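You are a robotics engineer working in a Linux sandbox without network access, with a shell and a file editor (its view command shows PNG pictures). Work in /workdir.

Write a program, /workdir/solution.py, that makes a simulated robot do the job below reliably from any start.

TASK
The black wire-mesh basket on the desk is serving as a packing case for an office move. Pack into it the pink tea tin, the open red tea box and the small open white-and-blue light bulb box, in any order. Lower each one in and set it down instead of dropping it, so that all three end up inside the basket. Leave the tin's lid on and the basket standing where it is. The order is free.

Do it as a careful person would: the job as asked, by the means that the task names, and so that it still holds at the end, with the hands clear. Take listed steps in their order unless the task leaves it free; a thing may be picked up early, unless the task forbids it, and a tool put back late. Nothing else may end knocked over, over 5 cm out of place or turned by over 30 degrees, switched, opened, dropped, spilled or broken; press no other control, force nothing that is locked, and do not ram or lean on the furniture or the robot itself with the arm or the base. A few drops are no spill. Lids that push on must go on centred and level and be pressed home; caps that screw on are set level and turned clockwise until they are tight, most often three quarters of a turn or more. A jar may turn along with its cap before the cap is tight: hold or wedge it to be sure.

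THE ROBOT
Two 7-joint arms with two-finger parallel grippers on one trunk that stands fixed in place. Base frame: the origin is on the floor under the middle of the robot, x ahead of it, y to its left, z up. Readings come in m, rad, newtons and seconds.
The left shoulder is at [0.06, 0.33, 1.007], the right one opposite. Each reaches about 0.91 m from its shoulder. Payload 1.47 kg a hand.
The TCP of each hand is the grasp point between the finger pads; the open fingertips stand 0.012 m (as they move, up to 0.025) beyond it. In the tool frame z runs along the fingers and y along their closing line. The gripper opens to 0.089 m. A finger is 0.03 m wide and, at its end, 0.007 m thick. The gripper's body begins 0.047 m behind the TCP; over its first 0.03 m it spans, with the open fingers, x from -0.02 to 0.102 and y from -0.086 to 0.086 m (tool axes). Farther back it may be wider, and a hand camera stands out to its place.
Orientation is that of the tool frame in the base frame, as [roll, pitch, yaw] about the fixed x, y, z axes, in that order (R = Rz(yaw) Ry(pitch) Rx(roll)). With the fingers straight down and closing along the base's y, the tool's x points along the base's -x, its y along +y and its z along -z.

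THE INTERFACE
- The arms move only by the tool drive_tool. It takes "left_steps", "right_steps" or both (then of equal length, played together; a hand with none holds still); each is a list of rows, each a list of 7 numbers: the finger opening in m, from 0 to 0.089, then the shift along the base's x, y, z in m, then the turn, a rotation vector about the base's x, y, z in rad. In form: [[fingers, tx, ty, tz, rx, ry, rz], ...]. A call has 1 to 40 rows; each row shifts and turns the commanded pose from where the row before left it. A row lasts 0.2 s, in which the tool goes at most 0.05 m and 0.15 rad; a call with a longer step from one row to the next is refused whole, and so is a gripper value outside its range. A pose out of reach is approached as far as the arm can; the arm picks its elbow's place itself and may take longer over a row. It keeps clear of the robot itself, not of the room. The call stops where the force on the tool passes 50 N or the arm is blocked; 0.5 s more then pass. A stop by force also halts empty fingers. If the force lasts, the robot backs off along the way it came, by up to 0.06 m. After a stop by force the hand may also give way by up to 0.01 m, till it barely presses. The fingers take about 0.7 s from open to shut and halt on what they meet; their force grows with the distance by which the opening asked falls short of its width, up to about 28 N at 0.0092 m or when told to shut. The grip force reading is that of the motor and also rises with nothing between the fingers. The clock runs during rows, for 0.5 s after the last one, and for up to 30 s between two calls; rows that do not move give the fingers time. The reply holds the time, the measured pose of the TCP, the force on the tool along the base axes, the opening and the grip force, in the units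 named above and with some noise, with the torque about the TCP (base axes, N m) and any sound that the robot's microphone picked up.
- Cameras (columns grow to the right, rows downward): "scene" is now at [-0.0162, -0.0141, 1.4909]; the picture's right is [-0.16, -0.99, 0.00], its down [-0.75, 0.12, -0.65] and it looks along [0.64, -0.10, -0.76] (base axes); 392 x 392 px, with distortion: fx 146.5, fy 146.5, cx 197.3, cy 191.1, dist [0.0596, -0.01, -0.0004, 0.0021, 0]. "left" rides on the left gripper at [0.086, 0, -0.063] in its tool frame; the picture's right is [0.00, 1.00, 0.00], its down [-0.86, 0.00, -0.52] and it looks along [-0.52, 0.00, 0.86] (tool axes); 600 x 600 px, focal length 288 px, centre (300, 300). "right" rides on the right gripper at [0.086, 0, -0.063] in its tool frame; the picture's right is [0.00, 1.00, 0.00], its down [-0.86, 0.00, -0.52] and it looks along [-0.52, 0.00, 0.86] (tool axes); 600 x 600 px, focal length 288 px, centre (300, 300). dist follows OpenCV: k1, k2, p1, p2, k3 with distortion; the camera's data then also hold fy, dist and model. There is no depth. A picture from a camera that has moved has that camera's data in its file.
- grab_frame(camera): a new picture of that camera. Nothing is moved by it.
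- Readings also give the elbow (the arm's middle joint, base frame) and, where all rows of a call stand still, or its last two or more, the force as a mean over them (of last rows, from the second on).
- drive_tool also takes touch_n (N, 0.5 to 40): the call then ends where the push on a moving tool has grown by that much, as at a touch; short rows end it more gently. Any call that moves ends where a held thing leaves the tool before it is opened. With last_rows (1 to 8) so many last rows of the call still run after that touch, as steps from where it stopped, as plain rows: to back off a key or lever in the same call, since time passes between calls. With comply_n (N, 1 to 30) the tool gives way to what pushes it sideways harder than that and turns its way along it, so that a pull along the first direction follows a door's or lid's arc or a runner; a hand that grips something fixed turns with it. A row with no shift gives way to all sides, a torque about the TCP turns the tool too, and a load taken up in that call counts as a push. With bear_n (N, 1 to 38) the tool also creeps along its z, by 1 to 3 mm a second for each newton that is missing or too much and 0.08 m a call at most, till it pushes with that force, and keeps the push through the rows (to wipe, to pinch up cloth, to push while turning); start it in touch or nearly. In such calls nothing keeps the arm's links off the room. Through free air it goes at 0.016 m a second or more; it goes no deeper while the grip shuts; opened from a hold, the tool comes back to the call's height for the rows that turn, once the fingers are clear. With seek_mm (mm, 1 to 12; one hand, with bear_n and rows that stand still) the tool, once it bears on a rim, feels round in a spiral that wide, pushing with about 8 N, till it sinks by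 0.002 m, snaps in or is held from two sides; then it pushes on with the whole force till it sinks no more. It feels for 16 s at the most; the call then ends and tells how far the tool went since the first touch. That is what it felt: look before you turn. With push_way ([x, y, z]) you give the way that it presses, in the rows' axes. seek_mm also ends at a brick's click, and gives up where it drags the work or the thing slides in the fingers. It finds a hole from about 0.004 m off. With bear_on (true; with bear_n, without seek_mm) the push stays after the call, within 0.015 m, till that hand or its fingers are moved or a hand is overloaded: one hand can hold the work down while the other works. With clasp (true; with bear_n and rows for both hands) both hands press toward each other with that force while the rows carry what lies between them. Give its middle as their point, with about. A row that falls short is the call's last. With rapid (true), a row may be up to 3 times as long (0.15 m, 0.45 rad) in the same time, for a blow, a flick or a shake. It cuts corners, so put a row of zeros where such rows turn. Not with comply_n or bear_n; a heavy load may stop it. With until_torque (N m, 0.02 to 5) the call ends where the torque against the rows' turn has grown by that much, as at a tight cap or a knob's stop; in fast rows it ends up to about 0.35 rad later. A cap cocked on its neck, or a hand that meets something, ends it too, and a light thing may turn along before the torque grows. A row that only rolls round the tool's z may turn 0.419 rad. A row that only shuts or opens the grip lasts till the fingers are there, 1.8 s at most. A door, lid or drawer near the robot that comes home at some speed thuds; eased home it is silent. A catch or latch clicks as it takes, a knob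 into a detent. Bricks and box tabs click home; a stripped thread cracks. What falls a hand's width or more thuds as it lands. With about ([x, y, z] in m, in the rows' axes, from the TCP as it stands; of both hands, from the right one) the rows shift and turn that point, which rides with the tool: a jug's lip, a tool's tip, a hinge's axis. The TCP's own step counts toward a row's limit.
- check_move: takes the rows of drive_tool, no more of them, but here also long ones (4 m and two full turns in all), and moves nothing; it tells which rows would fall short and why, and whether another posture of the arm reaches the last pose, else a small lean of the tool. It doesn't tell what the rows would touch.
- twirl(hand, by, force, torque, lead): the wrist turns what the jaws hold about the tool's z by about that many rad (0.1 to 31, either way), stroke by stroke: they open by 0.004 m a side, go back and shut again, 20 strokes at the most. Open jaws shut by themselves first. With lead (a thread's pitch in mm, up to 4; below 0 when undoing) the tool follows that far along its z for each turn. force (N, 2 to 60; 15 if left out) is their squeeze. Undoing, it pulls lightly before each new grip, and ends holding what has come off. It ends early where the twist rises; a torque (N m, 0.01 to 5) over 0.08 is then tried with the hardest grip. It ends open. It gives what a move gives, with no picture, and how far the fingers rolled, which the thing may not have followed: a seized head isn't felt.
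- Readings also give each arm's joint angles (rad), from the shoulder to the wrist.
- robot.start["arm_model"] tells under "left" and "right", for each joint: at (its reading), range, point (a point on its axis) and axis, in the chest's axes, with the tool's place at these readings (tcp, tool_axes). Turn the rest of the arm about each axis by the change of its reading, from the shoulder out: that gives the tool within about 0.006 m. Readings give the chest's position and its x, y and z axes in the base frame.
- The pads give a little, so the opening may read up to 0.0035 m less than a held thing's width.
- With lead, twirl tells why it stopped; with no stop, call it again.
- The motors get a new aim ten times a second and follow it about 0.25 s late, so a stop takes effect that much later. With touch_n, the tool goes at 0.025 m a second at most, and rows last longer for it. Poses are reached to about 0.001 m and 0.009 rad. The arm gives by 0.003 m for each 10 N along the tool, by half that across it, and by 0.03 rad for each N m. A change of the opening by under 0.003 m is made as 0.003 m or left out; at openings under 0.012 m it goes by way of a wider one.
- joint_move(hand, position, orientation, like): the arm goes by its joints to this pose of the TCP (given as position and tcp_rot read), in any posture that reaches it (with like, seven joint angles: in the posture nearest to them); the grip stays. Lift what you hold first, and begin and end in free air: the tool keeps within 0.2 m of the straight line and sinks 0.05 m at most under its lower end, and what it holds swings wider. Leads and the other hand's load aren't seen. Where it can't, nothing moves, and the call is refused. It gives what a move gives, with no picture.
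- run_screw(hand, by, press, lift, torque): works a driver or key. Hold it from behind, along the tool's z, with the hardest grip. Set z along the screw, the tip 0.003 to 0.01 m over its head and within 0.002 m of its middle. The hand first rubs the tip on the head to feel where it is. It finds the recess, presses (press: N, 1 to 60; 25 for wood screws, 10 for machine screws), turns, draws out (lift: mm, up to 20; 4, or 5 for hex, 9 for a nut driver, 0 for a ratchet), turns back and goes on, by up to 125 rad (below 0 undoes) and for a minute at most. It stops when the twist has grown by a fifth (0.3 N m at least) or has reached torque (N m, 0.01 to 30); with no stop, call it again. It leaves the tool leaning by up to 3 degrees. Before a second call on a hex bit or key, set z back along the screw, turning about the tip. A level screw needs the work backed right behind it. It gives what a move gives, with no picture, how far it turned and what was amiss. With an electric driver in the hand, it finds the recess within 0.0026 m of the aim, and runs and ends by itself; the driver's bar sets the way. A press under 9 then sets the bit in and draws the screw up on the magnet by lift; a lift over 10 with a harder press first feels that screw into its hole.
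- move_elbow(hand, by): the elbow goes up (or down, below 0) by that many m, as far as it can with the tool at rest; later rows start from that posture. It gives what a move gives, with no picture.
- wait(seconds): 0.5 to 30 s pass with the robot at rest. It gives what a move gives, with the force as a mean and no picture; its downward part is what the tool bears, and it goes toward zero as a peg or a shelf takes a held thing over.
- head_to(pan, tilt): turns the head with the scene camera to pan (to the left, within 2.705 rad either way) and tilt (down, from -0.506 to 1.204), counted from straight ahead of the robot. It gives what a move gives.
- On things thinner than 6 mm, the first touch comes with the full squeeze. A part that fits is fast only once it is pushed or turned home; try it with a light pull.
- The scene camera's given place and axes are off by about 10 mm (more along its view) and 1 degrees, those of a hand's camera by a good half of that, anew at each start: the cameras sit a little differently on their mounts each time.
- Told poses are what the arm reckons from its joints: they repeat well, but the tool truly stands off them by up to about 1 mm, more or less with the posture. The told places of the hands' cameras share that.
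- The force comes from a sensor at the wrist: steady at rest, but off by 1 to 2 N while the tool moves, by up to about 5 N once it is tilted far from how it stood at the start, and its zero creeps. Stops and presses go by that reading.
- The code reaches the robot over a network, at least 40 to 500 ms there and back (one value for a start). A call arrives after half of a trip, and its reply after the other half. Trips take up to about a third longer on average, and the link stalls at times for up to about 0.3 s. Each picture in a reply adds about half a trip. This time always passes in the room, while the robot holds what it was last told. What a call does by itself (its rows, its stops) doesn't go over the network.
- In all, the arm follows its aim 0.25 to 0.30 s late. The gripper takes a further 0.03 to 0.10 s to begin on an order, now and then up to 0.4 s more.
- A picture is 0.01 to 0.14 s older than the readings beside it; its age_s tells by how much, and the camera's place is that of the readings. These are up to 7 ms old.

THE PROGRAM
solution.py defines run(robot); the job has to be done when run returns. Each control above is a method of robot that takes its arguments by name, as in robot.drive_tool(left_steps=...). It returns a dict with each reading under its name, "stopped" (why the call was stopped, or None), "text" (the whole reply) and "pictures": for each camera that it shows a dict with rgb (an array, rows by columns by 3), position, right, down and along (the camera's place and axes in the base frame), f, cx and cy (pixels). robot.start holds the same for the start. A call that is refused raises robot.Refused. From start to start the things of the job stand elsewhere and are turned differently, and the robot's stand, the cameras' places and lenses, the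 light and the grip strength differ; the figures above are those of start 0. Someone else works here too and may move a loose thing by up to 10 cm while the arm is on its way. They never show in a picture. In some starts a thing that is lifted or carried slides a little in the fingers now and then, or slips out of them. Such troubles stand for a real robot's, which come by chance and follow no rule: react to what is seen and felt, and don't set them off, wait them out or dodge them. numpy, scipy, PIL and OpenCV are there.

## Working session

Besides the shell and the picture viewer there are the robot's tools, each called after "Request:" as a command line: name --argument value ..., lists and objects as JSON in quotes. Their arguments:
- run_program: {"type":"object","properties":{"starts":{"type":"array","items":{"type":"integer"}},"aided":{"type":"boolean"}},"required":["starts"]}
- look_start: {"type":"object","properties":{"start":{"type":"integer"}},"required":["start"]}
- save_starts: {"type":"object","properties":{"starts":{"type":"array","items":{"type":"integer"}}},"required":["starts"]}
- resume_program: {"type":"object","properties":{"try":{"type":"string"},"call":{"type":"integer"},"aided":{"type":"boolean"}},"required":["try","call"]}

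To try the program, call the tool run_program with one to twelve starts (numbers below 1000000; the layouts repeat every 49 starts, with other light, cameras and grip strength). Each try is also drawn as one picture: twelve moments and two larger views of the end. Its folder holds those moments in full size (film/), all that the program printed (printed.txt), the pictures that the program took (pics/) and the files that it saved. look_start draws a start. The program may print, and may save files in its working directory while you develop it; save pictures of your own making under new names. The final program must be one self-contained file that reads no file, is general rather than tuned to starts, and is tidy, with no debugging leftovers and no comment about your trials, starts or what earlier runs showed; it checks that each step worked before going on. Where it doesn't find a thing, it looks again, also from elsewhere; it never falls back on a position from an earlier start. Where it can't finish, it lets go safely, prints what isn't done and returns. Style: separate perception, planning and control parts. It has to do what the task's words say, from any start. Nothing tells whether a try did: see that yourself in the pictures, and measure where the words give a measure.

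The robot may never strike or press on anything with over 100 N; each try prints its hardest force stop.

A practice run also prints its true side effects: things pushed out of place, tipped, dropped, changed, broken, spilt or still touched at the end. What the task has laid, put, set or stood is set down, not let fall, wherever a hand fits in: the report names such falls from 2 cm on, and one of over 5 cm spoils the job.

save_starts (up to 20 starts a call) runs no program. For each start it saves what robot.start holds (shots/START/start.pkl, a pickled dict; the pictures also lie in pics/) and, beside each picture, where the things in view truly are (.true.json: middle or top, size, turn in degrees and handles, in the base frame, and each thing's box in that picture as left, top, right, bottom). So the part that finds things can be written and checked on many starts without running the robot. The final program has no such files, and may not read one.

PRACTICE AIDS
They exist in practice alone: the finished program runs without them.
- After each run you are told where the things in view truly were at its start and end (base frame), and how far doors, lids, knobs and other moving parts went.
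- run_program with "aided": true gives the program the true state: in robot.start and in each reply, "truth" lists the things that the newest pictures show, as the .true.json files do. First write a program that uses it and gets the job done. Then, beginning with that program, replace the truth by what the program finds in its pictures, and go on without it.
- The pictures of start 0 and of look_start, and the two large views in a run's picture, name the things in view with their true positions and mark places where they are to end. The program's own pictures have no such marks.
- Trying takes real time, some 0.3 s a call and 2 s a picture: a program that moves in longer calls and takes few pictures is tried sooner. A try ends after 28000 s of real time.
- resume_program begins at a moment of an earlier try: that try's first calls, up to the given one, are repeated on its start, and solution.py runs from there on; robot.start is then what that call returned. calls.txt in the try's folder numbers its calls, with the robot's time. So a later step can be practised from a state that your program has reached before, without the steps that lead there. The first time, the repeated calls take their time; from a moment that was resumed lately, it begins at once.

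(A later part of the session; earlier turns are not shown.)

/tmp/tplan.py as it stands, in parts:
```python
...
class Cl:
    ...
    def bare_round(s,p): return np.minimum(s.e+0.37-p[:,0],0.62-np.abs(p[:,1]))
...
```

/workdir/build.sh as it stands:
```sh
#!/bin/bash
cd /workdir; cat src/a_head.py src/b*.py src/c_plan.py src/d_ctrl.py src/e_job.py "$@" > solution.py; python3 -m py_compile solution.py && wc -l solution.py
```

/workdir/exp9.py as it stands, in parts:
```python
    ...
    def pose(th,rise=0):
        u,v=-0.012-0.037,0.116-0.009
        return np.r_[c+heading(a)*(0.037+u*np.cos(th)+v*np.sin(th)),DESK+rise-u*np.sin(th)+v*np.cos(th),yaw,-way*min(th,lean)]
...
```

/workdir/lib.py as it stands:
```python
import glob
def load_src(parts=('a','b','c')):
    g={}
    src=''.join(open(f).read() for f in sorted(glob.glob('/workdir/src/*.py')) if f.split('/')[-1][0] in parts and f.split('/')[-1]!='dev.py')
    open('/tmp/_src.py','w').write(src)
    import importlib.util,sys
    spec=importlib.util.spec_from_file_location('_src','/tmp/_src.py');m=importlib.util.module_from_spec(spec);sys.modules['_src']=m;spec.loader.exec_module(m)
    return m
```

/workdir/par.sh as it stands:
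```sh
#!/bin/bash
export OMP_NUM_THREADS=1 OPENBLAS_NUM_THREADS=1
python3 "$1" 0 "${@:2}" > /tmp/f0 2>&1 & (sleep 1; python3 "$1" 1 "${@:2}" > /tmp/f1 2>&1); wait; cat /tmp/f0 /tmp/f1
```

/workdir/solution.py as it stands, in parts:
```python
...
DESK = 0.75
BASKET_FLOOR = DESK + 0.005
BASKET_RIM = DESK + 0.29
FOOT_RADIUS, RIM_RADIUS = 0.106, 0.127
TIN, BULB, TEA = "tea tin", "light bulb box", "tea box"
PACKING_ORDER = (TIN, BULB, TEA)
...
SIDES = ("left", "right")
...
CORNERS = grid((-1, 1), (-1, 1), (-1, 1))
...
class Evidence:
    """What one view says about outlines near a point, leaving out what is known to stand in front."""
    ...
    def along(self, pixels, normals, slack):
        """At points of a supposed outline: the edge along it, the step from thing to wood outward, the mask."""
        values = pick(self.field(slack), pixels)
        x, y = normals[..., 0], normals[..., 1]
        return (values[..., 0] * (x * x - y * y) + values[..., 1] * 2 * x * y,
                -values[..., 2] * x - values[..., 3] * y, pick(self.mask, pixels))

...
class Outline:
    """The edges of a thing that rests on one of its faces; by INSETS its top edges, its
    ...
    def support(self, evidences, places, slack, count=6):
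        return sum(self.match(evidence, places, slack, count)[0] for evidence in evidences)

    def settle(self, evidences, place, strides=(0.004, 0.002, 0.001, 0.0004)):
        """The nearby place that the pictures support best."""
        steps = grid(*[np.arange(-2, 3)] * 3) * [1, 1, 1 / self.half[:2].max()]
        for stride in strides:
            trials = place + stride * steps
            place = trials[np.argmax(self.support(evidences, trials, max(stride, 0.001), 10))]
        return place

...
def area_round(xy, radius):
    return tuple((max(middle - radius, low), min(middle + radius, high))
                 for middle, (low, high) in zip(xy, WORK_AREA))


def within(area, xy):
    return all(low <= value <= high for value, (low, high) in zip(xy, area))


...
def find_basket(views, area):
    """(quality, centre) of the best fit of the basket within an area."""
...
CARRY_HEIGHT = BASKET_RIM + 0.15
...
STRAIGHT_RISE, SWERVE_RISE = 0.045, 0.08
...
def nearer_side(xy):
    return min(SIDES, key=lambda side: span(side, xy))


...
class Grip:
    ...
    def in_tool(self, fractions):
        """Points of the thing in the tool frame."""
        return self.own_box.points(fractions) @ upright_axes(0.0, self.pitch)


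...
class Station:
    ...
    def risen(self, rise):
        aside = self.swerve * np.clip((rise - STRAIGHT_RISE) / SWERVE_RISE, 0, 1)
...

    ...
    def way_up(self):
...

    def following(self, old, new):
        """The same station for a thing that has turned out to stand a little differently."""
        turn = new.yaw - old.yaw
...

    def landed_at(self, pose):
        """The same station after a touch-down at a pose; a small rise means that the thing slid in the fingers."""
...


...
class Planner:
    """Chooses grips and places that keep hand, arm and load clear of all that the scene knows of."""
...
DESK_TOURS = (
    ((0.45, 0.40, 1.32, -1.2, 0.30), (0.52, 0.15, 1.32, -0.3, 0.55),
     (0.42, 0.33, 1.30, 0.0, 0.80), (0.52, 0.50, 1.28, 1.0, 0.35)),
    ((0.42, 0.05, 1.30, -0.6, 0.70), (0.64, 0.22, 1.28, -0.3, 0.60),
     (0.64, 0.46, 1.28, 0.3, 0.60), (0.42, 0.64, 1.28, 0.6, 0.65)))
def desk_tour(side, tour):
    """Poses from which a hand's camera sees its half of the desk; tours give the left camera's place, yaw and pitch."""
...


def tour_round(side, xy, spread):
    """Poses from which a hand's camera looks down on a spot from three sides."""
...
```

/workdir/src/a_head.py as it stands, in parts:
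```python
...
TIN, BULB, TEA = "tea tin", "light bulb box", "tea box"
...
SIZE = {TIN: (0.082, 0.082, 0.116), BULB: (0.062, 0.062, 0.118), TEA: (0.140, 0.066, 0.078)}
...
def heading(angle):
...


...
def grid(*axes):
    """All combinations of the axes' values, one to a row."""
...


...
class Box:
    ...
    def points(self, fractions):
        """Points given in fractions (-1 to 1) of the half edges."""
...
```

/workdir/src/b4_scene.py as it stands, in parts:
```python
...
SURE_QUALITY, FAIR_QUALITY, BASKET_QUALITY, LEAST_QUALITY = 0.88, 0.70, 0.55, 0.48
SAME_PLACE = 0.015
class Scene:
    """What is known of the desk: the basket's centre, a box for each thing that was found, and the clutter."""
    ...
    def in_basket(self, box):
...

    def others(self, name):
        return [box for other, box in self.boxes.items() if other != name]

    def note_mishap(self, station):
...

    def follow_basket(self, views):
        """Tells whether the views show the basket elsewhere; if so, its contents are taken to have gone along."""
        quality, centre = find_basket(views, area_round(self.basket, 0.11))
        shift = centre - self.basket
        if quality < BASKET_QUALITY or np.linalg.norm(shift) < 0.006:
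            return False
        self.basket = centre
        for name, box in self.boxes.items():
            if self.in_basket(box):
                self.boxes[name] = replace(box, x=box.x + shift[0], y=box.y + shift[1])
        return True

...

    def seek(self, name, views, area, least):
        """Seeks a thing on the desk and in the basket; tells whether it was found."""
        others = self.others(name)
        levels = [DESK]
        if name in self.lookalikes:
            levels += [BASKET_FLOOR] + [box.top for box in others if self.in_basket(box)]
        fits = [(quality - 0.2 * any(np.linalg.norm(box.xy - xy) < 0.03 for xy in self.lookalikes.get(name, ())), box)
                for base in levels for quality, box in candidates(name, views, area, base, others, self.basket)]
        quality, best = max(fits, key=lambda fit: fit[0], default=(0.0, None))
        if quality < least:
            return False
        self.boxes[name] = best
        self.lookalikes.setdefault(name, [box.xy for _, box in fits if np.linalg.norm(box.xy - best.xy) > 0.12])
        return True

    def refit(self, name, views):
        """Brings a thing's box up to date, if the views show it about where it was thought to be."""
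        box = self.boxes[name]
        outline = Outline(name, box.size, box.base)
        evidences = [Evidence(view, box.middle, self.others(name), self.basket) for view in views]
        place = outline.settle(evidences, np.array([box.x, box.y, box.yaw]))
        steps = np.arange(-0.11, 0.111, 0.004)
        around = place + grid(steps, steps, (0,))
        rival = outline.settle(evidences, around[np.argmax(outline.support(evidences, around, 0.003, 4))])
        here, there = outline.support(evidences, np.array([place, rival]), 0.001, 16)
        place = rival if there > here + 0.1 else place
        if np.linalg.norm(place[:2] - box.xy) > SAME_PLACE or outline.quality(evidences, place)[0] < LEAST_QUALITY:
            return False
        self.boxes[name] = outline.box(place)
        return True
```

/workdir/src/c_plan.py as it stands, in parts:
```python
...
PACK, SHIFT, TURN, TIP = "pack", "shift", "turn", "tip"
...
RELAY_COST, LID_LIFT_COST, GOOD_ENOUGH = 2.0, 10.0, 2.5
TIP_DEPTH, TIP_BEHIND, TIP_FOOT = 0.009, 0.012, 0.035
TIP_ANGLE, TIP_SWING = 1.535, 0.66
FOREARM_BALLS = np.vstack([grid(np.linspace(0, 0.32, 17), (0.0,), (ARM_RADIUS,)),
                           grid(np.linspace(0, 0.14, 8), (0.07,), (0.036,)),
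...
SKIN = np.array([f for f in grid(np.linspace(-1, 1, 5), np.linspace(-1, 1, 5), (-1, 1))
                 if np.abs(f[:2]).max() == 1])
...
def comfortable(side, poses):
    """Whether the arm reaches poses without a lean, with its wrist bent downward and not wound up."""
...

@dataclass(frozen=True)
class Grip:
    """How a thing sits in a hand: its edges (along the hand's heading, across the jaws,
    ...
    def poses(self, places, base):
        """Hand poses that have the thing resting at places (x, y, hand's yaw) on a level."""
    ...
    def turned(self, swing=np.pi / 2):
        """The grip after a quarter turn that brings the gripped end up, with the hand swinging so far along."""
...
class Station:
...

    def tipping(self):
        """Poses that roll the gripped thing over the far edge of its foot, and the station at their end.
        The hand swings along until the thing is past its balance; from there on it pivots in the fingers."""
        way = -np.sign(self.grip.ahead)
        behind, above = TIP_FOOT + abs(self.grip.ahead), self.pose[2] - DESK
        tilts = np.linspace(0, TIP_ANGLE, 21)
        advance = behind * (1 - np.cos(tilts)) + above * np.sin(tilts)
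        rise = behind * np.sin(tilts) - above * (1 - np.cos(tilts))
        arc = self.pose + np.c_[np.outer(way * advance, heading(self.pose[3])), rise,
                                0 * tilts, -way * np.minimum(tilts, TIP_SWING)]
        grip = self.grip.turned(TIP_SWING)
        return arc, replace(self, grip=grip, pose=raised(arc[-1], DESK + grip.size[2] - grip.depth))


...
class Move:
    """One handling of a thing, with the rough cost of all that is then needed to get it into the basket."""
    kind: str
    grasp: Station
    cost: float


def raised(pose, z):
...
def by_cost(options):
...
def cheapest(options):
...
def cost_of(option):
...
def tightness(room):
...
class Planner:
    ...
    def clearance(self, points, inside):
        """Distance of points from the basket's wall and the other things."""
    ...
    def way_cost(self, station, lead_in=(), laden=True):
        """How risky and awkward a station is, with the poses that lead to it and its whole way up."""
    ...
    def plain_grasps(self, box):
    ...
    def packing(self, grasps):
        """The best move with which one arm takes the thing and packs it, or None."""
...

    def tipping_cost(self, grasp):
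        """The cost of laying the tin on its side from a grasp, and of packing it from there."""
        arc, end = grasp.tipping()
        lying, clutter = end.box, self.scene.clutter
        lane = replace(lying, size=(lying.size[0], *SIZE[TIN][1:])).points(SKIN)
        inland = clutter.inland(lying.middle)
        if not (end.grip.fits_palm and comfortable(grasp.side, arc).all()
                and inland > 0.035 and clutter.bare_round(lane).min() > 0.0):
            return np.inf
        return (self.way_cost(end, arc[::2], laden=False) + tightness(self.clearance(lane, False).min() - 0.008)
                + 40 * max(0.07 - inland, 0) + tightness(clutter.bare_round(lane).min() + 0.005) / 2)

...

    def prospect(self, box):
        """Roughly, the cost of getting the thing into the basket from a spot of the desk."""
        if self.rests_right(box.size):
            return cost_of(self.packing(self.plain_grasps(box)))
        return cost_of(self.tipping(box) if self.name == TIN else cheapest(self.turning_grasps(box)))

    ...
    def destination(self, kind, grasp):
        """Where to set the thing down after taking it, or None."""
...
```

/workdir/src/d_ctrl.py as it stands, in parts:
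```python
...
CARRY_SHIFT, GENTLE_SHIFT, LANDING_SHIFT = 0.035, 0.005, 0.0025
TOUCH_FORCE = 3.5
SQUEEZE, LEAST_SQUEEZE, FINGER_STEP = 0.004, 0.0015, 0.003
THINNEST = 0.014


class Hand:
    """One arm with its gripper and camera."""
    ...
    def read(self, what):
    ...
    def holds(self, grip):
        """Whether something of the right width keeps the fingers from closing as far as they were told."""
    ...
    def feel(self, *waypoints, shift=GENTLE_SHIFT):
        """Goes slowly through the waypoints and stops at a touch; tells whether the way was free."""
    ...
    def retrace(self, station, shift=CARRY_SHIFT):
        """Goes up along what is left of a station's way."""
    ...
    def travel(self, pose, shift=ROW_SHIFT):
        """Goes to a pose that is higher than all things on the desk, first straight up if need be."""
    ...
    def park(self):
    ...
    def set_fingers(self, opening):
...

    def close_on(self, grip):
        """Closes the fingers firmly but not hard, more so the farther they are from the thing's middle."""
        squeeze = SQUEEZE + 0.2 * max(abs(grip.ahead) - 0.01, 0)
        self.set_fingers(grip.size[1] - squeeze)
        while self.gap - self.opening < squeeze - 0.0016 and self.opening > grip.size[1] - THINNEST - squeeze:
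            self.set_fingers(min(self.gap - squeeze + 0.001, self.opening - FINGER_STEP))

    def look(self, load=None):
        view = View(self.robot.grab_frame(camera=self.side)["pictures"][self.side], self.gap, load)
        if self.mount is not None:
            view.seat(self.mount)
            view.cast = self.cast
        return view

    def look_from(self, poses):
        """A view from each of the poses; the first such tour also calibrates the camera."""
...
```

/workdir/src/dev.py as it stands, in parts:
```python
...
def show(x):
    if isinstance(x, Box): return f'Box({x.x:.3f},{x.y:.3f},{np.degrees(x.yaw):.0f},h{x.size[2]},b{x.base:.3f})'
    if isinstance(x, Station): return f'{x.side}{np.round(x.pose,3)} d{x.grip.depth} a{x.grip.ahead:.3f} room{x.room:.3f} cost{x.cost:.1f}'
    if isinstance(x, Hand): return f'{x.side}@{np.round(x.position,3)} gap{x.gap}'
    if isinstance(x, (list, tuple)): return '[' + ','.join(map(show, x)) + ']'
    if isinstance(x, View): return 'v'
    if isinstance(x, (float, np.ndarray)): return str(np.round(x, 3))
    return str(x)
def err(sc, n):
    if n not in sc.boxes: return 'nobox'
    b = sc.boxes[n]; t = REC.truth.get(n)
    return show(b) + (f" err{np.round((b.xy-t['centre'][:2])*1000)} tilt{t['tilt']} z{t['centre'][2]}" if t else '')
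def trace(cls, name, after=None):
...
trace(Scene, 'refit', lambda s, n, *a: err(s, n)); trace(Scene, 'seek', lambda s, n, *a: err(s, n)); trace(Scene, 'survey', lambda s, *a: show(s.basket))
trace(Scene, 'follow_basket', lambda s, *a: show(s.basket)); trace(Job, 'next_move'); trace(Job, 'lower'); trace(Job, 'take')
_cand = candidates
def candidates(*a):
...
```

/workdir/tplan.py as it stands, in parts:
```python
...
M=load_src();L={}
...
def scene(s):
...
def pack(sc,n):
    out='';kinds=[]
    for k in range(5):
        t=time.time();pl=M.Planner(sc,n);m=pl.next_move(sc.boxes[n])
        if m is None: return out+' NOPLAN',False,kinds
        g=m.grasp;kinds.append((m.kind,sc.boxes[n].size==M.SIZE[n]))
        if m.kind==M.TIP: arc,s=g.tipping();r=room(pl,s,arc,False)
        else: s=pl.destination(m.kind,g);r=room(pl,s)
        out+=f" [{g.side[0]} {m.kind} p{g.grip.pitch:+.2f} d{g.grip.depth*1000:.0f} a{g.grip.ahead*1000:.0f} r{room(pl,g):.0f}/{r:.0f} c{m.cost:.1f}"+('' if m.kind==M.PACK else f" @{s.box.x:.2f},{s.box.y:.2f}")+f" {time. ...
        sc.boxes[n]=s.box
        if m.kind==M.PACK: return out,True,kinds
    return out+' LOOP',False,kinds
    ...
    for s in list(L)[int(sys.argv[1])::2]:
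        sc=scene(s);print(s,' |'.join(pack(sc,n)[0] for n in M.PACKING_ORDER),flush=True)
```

```bash
cd /workdir && python3 - <<'E'
import re
p='src/c_plan.py';s=open(p).read()
old=s[s.index("    def tipping(self):\n"):s.index("@dataclass(frozen=True)\nclass Move")]
new='''    def tipping(self, twist):
        """Poses that twist the gripped thing on the spot and roll it over the far edge of its foot, and the station
        at their end. The hand swings along until the thing is past its balance; from there it pivots in the fingers."""
        box, way = self.box, -np.sign(self.grip.ahead)
        yaws = box.yaw + np.linspace(0, twist, 6)
        twisting = self.grip.poses(grid((box.x,), (box.y,), yaws), box.base)
        behind, above = TIP_FOOT + abs(self.grip.ahead), self.pose[2] - box.base
        tilts = np.linspace(0, TIP_ANGLE, 21)[1:]
        advance = behind * (1 - np.cos(tilts)) + above * np.sin(tilts)
        rise = behind * np.sin(tilts) - above * (1 - np.cos(tilts))
        rolling = twisting[-1] + np.c_[np.outer(way * advance, heading(yaws[-1])), rise,
                                       0 * tilts, -way * np.minimum(tilts, TIP_SWING)]
        grip = self.grip.turned(TIP_SWING)
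        end = replace(self, grip=grip, pose=raised(rolling[-1], box.base + grip.size[2] - grip.depth))
        return np.vstack([twisting[1:]] * bool(twist) + [rolling]), end


'''
s=s.replace(old,new)
s=s.replace("    grasp: Station\n    cost: float\n","    grasp: Station\n    cost: float\n    twist: float = 0.0\n")
old=s[s.index("    def tipping_cost(self, grasp):"):s.index("    def prospect(self, box):")]
new='''    def tipping_cost(self, grasp, twist):
        """How risky it is to lay the tin on its side from a grasp."""
        arc, end = grasp.tipping(twist)
        lying, clutter = end.box, self.scene.clutter
        lane = replace(lying, size=(lying.size[0], *SIZE[TIN][1:])).points(SKIN)
        inland, bare = clutter.inland(lying.middle), clutter.bare_round(lane).min()
        room = self.clearance(np.vstack([lane, replace(grasp.box, yaw=lying.yaw).points(SKIN)]), False).min()
        cost = tightness(room - 0.008) + tightness(bare) / 2 + 40 * max(0.07 - inland, 0) + 1.5 * abs(twist)
        if cost < np.inf and inland > 0.035 and end.grip.fits_palm and comfortable(grasp.side, arc).all():
            return cost + self.way_cost(end, arc[::2], laden=False)
        return np.inf

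    def tipping(self, box):
        """The best move that lays the standing tin on its side, or None."""
        grips = [(way * pitch, -way * TIP_BEHIND, TIP_DEPTH) for way in (-1, 1) for pitch in np.linspace(0, TIP_SWING, 4)]
        moves = by_cost(Move(TIP, grasp, grasp.cost + self.tipping_cost(grasp, twist), twist)
                        for grasp in self.grasps(box, grips) for twist in TIP_TWISTS)
        best, ends = None, []
        for move in moves:
            lying = move.grasp.tipping(move.twist)[1].box
            if move.cost < cost_of(best) and all(np.linalg.norm(lying.xy - xy) > 0.01 for xy in ends):
                ends.append(lying.xy)
                grasps = self.plain_grasps(lying)
                onward = min(cost_of(self.packing(grasps)), cost_of(cheapest(grasps)) + RELAY_COST + GOOD_ENOUGH / 2)
                best = cheapest([best, replace(move, cost=move.cost + onward)])
        return best if cost_of(best) < np.inf else None

'''
s=s.replace(old,new)
s=s.replace("TIP_ANGLE, TIP_SWING = 1.535, 0.66\n","TIP_ANGLE, TIP_SWING, TIP_TWISTS = 1.535, 0.66, np.linspace(-np.pi / 4, np.pi / 4, 7)\n")
s=s.replace("bool(twist)","int(abs(twist) > 0.01)")
open(p,'w').write(s)
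p='tplan.py';s=open(p).read()
s=s.replace("g.tipping()","g.tipping(m.twist)").replace("{m.kind} p","{m.kind}{'%+.1f'%m.twist if m.kind==M.TIP else ''} p")
s=s.replace("sc=scene(s);print(s,' |'.join(pack(sc,n)[0] for n in M.PACKING_ORDER),flush=True)","sc=scene(s);r=[pack(sc,n)[0] for n in M.PACKING_ORDER];print(s,' |'.join(r) if '-v' in sys.argv else r[1],flush=True)")
open(p,'w').write(s)
E
time ./par.sh tplan.py
```

```text
0  [r tip+0.0 p+0.66 d9 a-12 r36/39 c3.5 @0.66,-0.44 1s] [r pack p+0.00 d32 a0 r38/13 c0.7 0s]
2  [r tip+0.3 p-0.22 d9 a12 r29/9 c4.7 @0.68,-0.47 0s] [r pack p+0.00 d32 a0 r19/15 c0.8 0s]
4  [r tip-0.3 p-0.66 d9 a12 r4/5 c9.4 @0.46,-0.41 0s] [r pack p+0.00 d24 a0 r7/16 c2.1 0s]
6  [r tip-0.5 p-0.44 d9 a12 r87/20 c4.6 @0.46,-0.15 1s] [l pack p+0.00 d32 a0 r25/15 c0.7 0s]
8  [r tip+0.3 p-0.44 d9 a12 r57/21 c3.0 @0.50,-0.26 1s] [r pack p+0.00 d32 a0 r24/15 c0.7 0s]
10  [r tip+0.3 p-0.00 d9 a12 r92/32 c5.9 @0.64,-0.28 1s] [r shift p+0.00 d32 a0 r22/32 c2.8 @0.48,0.04 1s] [l pack p+0.00 d32 a0 r32/15 c0.8 0s]
12  [r tip-0.3 p-0.00 d9 a12 r26/32 c3.4 @0.68,-0.43 0s] [r pack p+0.00 d32 a0 r38/13 c0.8 0s]
14  [r shift p+0.00 d32 a0 r28/26 c12.8 @0.48,0.06 47s] [l tip+0.0 p-0.44 d9 a12 r25/36 c2.8 @0.52,0.14 1s] [r pack p+0.00 d32 a0 r38/15 c0.8 0s]
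16  [r tip+0.3 p+0.44 d9 a-12 r29/21 c3.4 @0.61,-0.07 1s] [l pack p+0.00 d32 a0 r29/15 c0.9 0s]
18  [r tip+0.0 p-0.22 d9 a12 r14/11 c8.1 @0.68,-0.40 0s] [r pack p+0.00 d32 a0 r7/13 c2.1 0s]
20  [r tip+0.3 p-0.44 d9 a12 r45/36 c3.6 @0.50,-0.17 1s] [r pack p+0.25 d32 a0 r35/28 c1.2 0s]
22  [r tip+0.3 p+0.00 d9 a-12 r55/32 c4.0 @0.61,-0.22 1s] [r pack p+0.25 d32 a0 r19/28 c1.4 0s]
24  [r tip+0.0 p-0.44 d9 a12 r28/36 c2.6 @0.56,-0.56 1s] [r pack p+0.00 d32 a0 r38/15 c0.5 0s]
26  [r tip+0.3 p-0.00 d9 a12 r59/34 c3.0 @0.59,-0.60 1s] [r pack p+0.00 d32 a0 r25/15 c0.5 0s]
28  [r tip+0.0 p-0.44 d9 a12 r84/36 c2.6 @0.60,-0.51 1s] [r pack p+0.00 d32 a0 r38/15 c0.6 0s]
30  [r tip+0.3 p-0.00 d9 a12 r52/34 c5.8 @0.63,-0.46 1s] [r shift p+0.00 d32 a0 r28/38 c2.8 @0.50,-0.10 1s] [l pack p+0.00 d32 a0 r38/15 c0.8 0s]
32  [r tip+0.0 p-0.44 d9 a12 r36/36 c2.8 @0.61,-0.23 1s] [r pack p+0.00 d32 a0 r38/15 c0.8 0s]
34  [l tip+0.0 p-0.00 d9 a12 r81/32 c2.6 @0.50,-0.00 1s] [l pack p+0.00 d32 a0 r38/15 c0.5 0s]
39  [r tip+0.3 p-0.22 d9 a12 r17/18 c4.5 @0.63,-0.58 0s] [r pack p+0.00 d32 a0 r19/15 c0.7 0s]
1  [r tip+0.3 p-0.00 d9 a12 r95/23 c6.1 @0.60,-0.04 1s] [r shift p+0.00 d32 a0 r38/38 c2.8 @0.52,-0.04 1s] [l pack p+0.25 d32 a0 r35/28 c0.8 0s]
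3  [r tip+0.0 p-0.44 d9 a12 r44/36 c2.7 @0.54,-0.47 1s] [r pack p+0.00 d32 a0 r38/15 c0.7 0s]
5  [r tip+0.0 p+0.66 d9 a-12 r65/39 c3.0 @0.62,-0.59 1s] [r pack p+0.00 d32 a0 r38/15 c0.8 0s]
7  [r tip+0.0 p-0.44 d9 a12 r73/36 c3.4 @0.57,-0.20 1s] [l pack p+0.25 d32 a0 r35/28 c1.4 0s]
9  [r tip+0.0 p-0.00 d9 a12 r85/32 c2.6 @0.64,-0.36 1s] [r pack p+0.00 d32 a0 r19/15 c0.6 0s]
11  [r tip+0.3 p+0.66 d9 a-12 r36/14 c3.9 @0.68,-0.38 0s] [r pack p+0.00 d32 a0 r38/15 c0.6 0s]
13  [r tip+0.3 p+0.22 d9 a-12 r92/34 c3.1 @0.57,-0.40 1s] [r pack p+0.00 d32 a0 r38/13 c0.7 0s]
15  [r tip-0.5 p+0.44 d9 a-12 r50/36 c4.2 @0.69,-0.55 1s] [r pack p+0.00 d32 a0 r38/15 c0.8 0s]
17  [r tip-0.3 p-0.44 d9 a12 r24/21 c3.0 @0.52,-0.31 0s] [r pack p+0.00 d32 a0 r26/14 c0.6 0s]
19  [r tip+0.0 p+0.44 d9 a-12 r39/36 c3.4 @0.64,-0.06 1s] [l pack p+0.00 d32 a0 r31/15 c1.0 0s]
21  [r shift p+0.00 d32 a0 r25/61 c13.3 @0.62,-0.60 17s] [r tip-0.3 p-0.00 d9 a12 r58/34 c3.1 @0.55,-0.65 0s] [r pack p+0.00 d32 a0 r38/15 c0.6 0s]
23  [r tip-0.3 p-0.00 d9 a12 r95/17 c6.3 @0.61,-0.08 0s] [r shift p+0.00 d32 a0 r38/38 c2.7 @0.54,-0.10 1s] [l pack p+0.00 d32 a0 r28/15 c0.7 0s]
25  [r tip+0.3 p+0.44 d9 a-12 r91/36 c3.7 @0.55,-0.18 1s] [r pack p+0.00 d32 a0 r38/15 c0.9 0s]
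27  [r tip+0.0 p+0.44 d9 a-12 r37/36 c5.7 @0.65,-0.41 1s] [r shift p+0.00 d32 a0 r38/19 c2.8 @0.50,-0.04 1s] [l pack p+0.00 d32 a0 r20/15 c0.7 0s]
29  [r tip+0.0 p-0.44 d9 a12 r82/36 c2.5 @0.51,-0.60 1s] [r pack p+0.00 d32 a0 r38/15 c0.5 0s]
31  [r tip+0.0 p-0.44 d9 a12 r21/23 c2.5 @0.54,-0.37 1s] [r pack p+0.00 d32 a0 r38/15 c0.5 0s]
33  [r tip+0.0 p-0.44 d9 a12 r54/21 c2.8 @0.54,-0.26 1s] [r pack p+0.00 d32 a0 r24/15 c0.8 0s]
35  [r tip+0.0 p-0.44 d9 a12 r91/21 c2.7 @0.51,-0.46 1s] [r pack p+0.00 d32 a0 r38/13 c0.7 0s]
real	1m15.864s
user	2m3.577s
sys	0m0.079s
```

```bash
cd /workdir && python3 - <<'E'
p='src/d_ctrl.py';s=open(p).read()
s=s.replace("SQUEEZE, LEAST_SQUEEZE, FINGER_STEP = 0.004, 0.0015, 0.003\nTHINNEST = 0.014\n","LEAST_SQUEEZE, THINNEST = 0.0015, 0.014\n")
s=s.replace(s[s.index("    def close_on(self, grip):"):s.index("    def look(self, load=None):")],"")
open(p,'w').write(s)

p='src/b4_scene.py';s=open(p).read()
old=s[s.index("    def follow_basket(self, views):"):s.index("    def seek(self, name")]
new='''    def follow_basket(self, views, radius):
        """Tells whether the views show the basket elsewhere; if so, its contents are taken to have gone along."""
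        quality, centre = find_basket(views, area_round(self.basket, radius))
        shift = centre - self.basket
        if quality < BASKET_QUALITY or np.linalg.norm(shift) < 0.006:
            return False
        self.basket = centre
        for name, box in self.boxes.items():
            if self.in_basket(box):
                self.boxes[name] = replace(box, x=box.x + shift[0], y=box.y + shift[1])
        return True

    def review(self, views, area, least):
        """Checks the things known within an area against new views, and seeks there those that are missing.
        A packed thing that the views don't show may just be covered, and is kept."""
        doubtful = [name for name, box in list(self.boxes.items())
                    if within(area, box.xy) and not self.is_covered(box) and not self.refit(name, views)]
        self.boxes = {name: box for name, box in self.boxes.items() if name not in doubtful or self.in_basket(box)}
        for name in (TIN, TEA, BULB):
            if name not in self.boxes:
                self.seek(name, views, area, least)
            elif name in doubtful:
                self.seek(name, views, area_round(self.basket, FOOT_RADIUS), least)

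'''
s=s.replace(old,new)
s=s.replace('''    def others(self, name):''','''    def is_covered(self, box):
        return self.in_basket(box) and any(other.base > box.top - 0.02 for other in self.boxes.values())

    def others(self, name):''')
old=s[s.index("    def seek(self, name"):]
new='''    def seek(self, name, views, area, least):
        """Seeks a thing on the desk and, once it has been seen before, in the basket."""
        others = self.others(name)
        levels = [DESK]
        if name in self.lookalikes:
            levels += [BASKET_FLOOR] + [box.top for box in others if self.in_basket(box)]
        fits = [(quality - 0.2 * any(np.linalg.norm(box.xy - xy) < 0.03 for xy in self.lookalikes.get(name, ())), box)
                for base in levels for quality, box in candidates(name, views, area, base, others, self.basket)]
        quality, best = max(fits, key=lambda fit: fit[0], default=(0.0, None))
        if quality >= least:
            self.boxes[name] = best
            self.lookalikes.setdefault(name, [box.xy for _, box in fits if np.linalg.norm(box.xy - best.xy) > 0.12])

    def locate(self, name, views):
        """Where the views best show a thing near its known place: box, distance from that place, quality."""
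        box = self.boxes[name]
        outline = Outline(name, box.size, box.base)
        evidences = [Evidence(view, box.middle, self.others(name), self.basket) for view in views]
        place = outline.settle(evidences, np.array([box.x, box.y, box.yaw]))
        steps = np.arange(-0.11, 0.111, 0.004)
        around = place + grid(steps, steps, (0,))
        rival = outline.settle(evidences, around[np.argmax(outline.support(evidences, around, 0.003, 4))])
        here, there = outline.support(evidences, np.array([place, rival]), 0.001, 16)
        place = rival if there > here + 0.1 else place
        return outline.box(place), np.linalg.norm(place[:2] - box.xy), outline.quality(evidences, place)[0]

    def refit(self, name, views, leeway=SAME_PLACE):
        """Brings a thing's box up to date, if the views show it about where it was thought to be."""
        box, distance, quality = self.locate(name, views)
        confirmed = distance < leeway and quality > LEAST_QUALITY
        if confirmed:
            self.boxes[name] = box
        return confirmed

    def moved_neighbour(self, name, views):
        """The name of a thing on the desk near this one that the views clearly show out of its place, or None."""
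        for other, box in self.boxes.items():
            if other != name and not self.in_basket(box) and np.linalg.norm(box.xy - self.boxes[name].xy) < 0.3:
                _, distance, quality = self.locate(other, views)
                if distance > SAME_PLACE and quality > SURE_QUALITY:
                    return other
        return None
'''
s=s.replace(old,new)
open(p,'w').write(s)
E
cat > src/e_job.py <<'E'


# =============================================================================
# The job
# =============================================================================

TRIES_PER_THING, CHOOSY_TRIES = 10, 5
HOVER, JUST_ABOVE = 0.11, 0.035
OVERTRAVEL = 0.014
PINCH, TIP_FORCE = 0.004, 12.0


class Setback(Exception):
    """A step did not work out and the hand is empty; the job looks round a spot and carries on."""

    def __init__(self, what, spot):
        super().__init__(what)
        self.spot = spot[:2]


class Job:
    """Packs the things one by one, with one arm at work at a time."""

    def __init__(self, robot):
        self.hands = {side: Hand(robot, side) for side in SIDES}
        self.scene = Scene()
        self.set_in = set()
        self.tries = dict.fromkeys(PACKING_ORDER, 0)

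    def call(self, side):
        """The hand of that side, with the other one out of its way."""
        for other in set(SIDES) - {side}:
            self.hands[other].park()
        return self.hands[side]

    def survey(self):
        """Looks over the whole desk, and again from elsewhere if anything is missing."""
        views = []
        for tour, least in zip(DESK_TOURS, (SURE_QUALITY, FAIR_QUALITY)):
            for side in ("right", "left"):
                views += self.call(side).look_from(desk_tour(side, tour))
            self.scene.survey(views, least)
            if len(self.scene.boxes) == len(SIZE):
                break

    def look_again(self, name, spot):
        """Looks round a spot, and into the basket if that is near; then, if need be, over the whole desk."""
        scene = self.scene
        known = {name, *scene.boxes}
        from_basket = np.linalg.norm(spot - scene.basket)
        views = []
        for xy, spread in [(spot, 0.14)] + [(scene.basket, 0.06)] * int(from_basket < 0.2):
            views += self.call(nearer_side(xy)).look_from(tour_round(nearer_side(xy), xy, spread))
        scene.follow_basket(views, 0.2)
        scene.review(views, area_round(spot, 0.25), FAIR_QUALITY)
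        if known - set(scene.boxes):
            self.survey()

    def give_up(self, hand, station, what):
        """Draws the empty hand up from a station that proved bad."""
        self.scene.note_mishap(station)
        hand.retrace(station)
        raise Setback(what, station.pose)

    def reach_round(self, hand, name, grasp):
        """Brings the open hand down round a thing, correcting its aim from pictures on the way."""
        hand.opening = grasp.opening
        if not (hand.travel(grasp.overhead) and hand.move(grasp.risen(grasp.grip.depth + HOVER), shift=CARRY_SHIFT)):
            self.give_up(hand, grasp, f"the hand did not get to the {name}")
        for rises in ((grasp.grip.depth + JUST_ABOVE,), (STRAIGHT_RISE, 0.0), ()):
            expected, views = self.scene.boxes[name], [hand.look()]
            moved = self.scene.moved_neighbour(name, views) if self.scene.refit(name, views) else name
            if moved:
                hand.retrace(grasp)
                raise Setback(f"the {moved} is not where it was", self.scene.boxes[moved].xy)
            if rises:
                grasp = grasp.following(expected, self.scene.boxes[name])
                if not hand.feel(*map(grasp.risen, rises)):
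                    self.give_up(hand, grasp, f"the hand met something on its way round the {name}")
        return grasp

    def close_on(self, hand, name, grasp, opening):
        hand.set_fingers(opening)
        if not hand.holds(grasp.grip):
            hand.set_fingers(grasp.opening)
            self.give_up(hand, grasp, f"the fingers did not close properly on the {name}")

    def abandon(self, hand, name, station, what):
        """Opens the hand and draws it up from a thing whose place is no longer known."""
        del self.scene.boxes[name]
        hand.set_fingers(station.opening)
        hand.travel(raised(hand.pose, CARRY_HEIGHT))
        raise Setback(what, hand.position)

    def check_hold(self, hand, name, station):
        if not hand.holds(station.grip):
            self.abandon(hand, name, station, f"the {name} slipped out of the fingers")

    def lower(self, hand, name, station, choosy):
        """Carries the held thing to a station and feels its way down. Returns the station as it
        turned out; or None, with the thing held up again, if it didn't come to rest about there."""
        arrived = hand.travel(station.overhead, CARRY_SHIFT)
        self.check_hold(hand, name, station)
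        if self.scene.in_basket(station.box) and self.scene.follow_basket([hand.look(station.grip.in_tool(CORNERS))], 0.11):
            return None
        if arrived:
            lowest = min(station.pose[2] - OVERTRAVEL, station.grip.lowest_in_basket)
            touched = (not hand.feel(*station.way_up[1::-1], station.risen(0.02))
                       or not hand.feel(raised(station.pose, lowest), shift=LANDING_SHIFT))
            self.check_hold(hand, name, station)
            landed = station.landed_at(hand.pose)
            if touched and (landed.box.base < station.box.base + 0.01 or not choosy and landed.box.top < BASKET_RIM):
                return landed
        self.scene.note_mishap(station)
        hand.retrace(station)
        self.check_hold(hand, name, station)
        return None

    def let_go(self, hand, name, station):
        """Frees the thing, draws the hand up and checks that the thing rests where it was put."""
        self.scene.boxes[name] = station.box
        hand.set_fingers(station.opening)
        hand.move(station.risen(STRAIGHT_RISE), shift=CARRY_SHIFT / 3)
        hand.move(station.risen(station.grip.depth + HOVER), shift=CARRY_SHIFT)
        views = [hand.look()]
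        hand.retrace(station)
        if not self.scene.refit(name, views + [hand.look()], 2 * SAME_PLACE):
            raise Setback(f"the {name} does not rest as it was put", station.pose)

    def put_back(self, hand, name, grasp):
        landed = self.lower(hand, name, grasp, choosy=False)
        if not landed:
            hand.feel(raised(hand.pose, DESK))
        self.let_go(hand, name, landed or grasp.landed_at(hand.pose))

    def tip(self, hand, name, grasp, twist):
        """Lays a standing thing on its side without lifting it, in a grip light enough for it to pivot."""
        self.close_on(hand, name, grasp, grasp.grip.size[1] - PINCH)
        arc, end = grasp.tipping(twist)
        if not hand.move(*arc, touch_n=TIP_FORCE):
            self.scene.note_mishap(grasp)
            self.abandon(hand, name, grasp, f"the {name} did not tip over freely")
        self.let_go(hand, name, end)

    def carry(self, hand, name, grasp, kind):
        """Lifts a thing and sets it down in the basket or at a handier spot; failing that, puts it back."""
        self.close_on(hand, name, grasp, 0.0)
        hand.retrace(grasp)
        self.check_hold(hand, name, grasp)
        for _ in range(3):
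            station = Planner(self.scene, name).destination(kind, grasp)
            landed = station and self.lower(hand, name, station, kind != PACK or self.tries[name] <= CHOOSY_TRIES)
            if landed:
                if kind == PACK:
                    self.set_in.add(name)
                self.let_go(hand, name, landed)
                return
        self.put_back(hand, name, grasp)
        raise Setback(f"the way down was not free for the {name}", self.scene.basket)

    def make(self, name, move):
        hand = self.call(move.grasp.side)
        grasp = self.reach_round(hand, name, move.grasp)
        if move.kind == TIP:
            self.tip(hand, name, grasp, move.twist)
        else:
            self.carry(hand, name, grasp, move.kind)

    def is_packed(self, name):
        return name in self.scene.boxes and self.scene.in_basket(self.scene.boxes[name])

    def next_move(self):
        """(name, move) for the first thing in the packing order that can be moved on, or None."""
        for name in PACKING_ORDER:
            done = name in self.set_in and self.is_packed(name)
            if name in self.scene.boxes and self.tries[name] < TRIES_PER_THING and not done:
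                move = Planner(self.scene, name).next_move(self.scene.boxes[name])
                if move:
                    return name, move
        return None

    def pack(self):
        self.survey()
        while step := self.next_move():
            name, move = step
            self.tries[name] += 1
            try:
                self.make(name, move)
            except Setback as setback:
                print(f"Looking again: {setback}.")
                self.look_again(name, setback.spot)

    def finish(self):
        for hand in self.hands.values():
            hand.park()
        for name in PACKING_ORDER:
            if not self.is_packed(name):
                print(f"Not done: the {name} is not seen in the basket.")


def run(robot):
    job = Job(robot)
    job.pack()
    job.finish()
E
python3 - <<'E'
p='/workdir/src/dev.py';s=open(p).read()
s=s.replace(" room{x.room:.3f} cost"," cost").replace("d{x.grip.depth} a","d{x.grip.depth:.4f} a")
s=s.replace("    if isinstance(x, Hand)","    if isinstance(x, Move): return f'{x.kind} tw{x.twist:.2f} c{x.cost:.1f} '+show(x.grasp)\n    if isinstance(x, Hand)")
s=s.replace("trace(Job, 'take')","trace(Job, 'close_on'); trace(Job, 'tip'); trace(Scene, 'locate')")
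s=s.replace("return show(b) + (f\" err{np.round((b.xy-t['centre'][:2])*1000)} tilt{t['tilt']} z{t['centre'][2]}\"","return show(b) + (f\" err{np.round((b.xy-t['centre'][:2])*1000)} tilt{t['tilt']} z{t['centre'][2]}\"")
open(p,'w').write(s)
E
./build.sh src/dev.py; python3 -m pyflakes solution.py 2>&1 | head
```

```text
1525 solution.py
python3.13: No module named pyflakes
```

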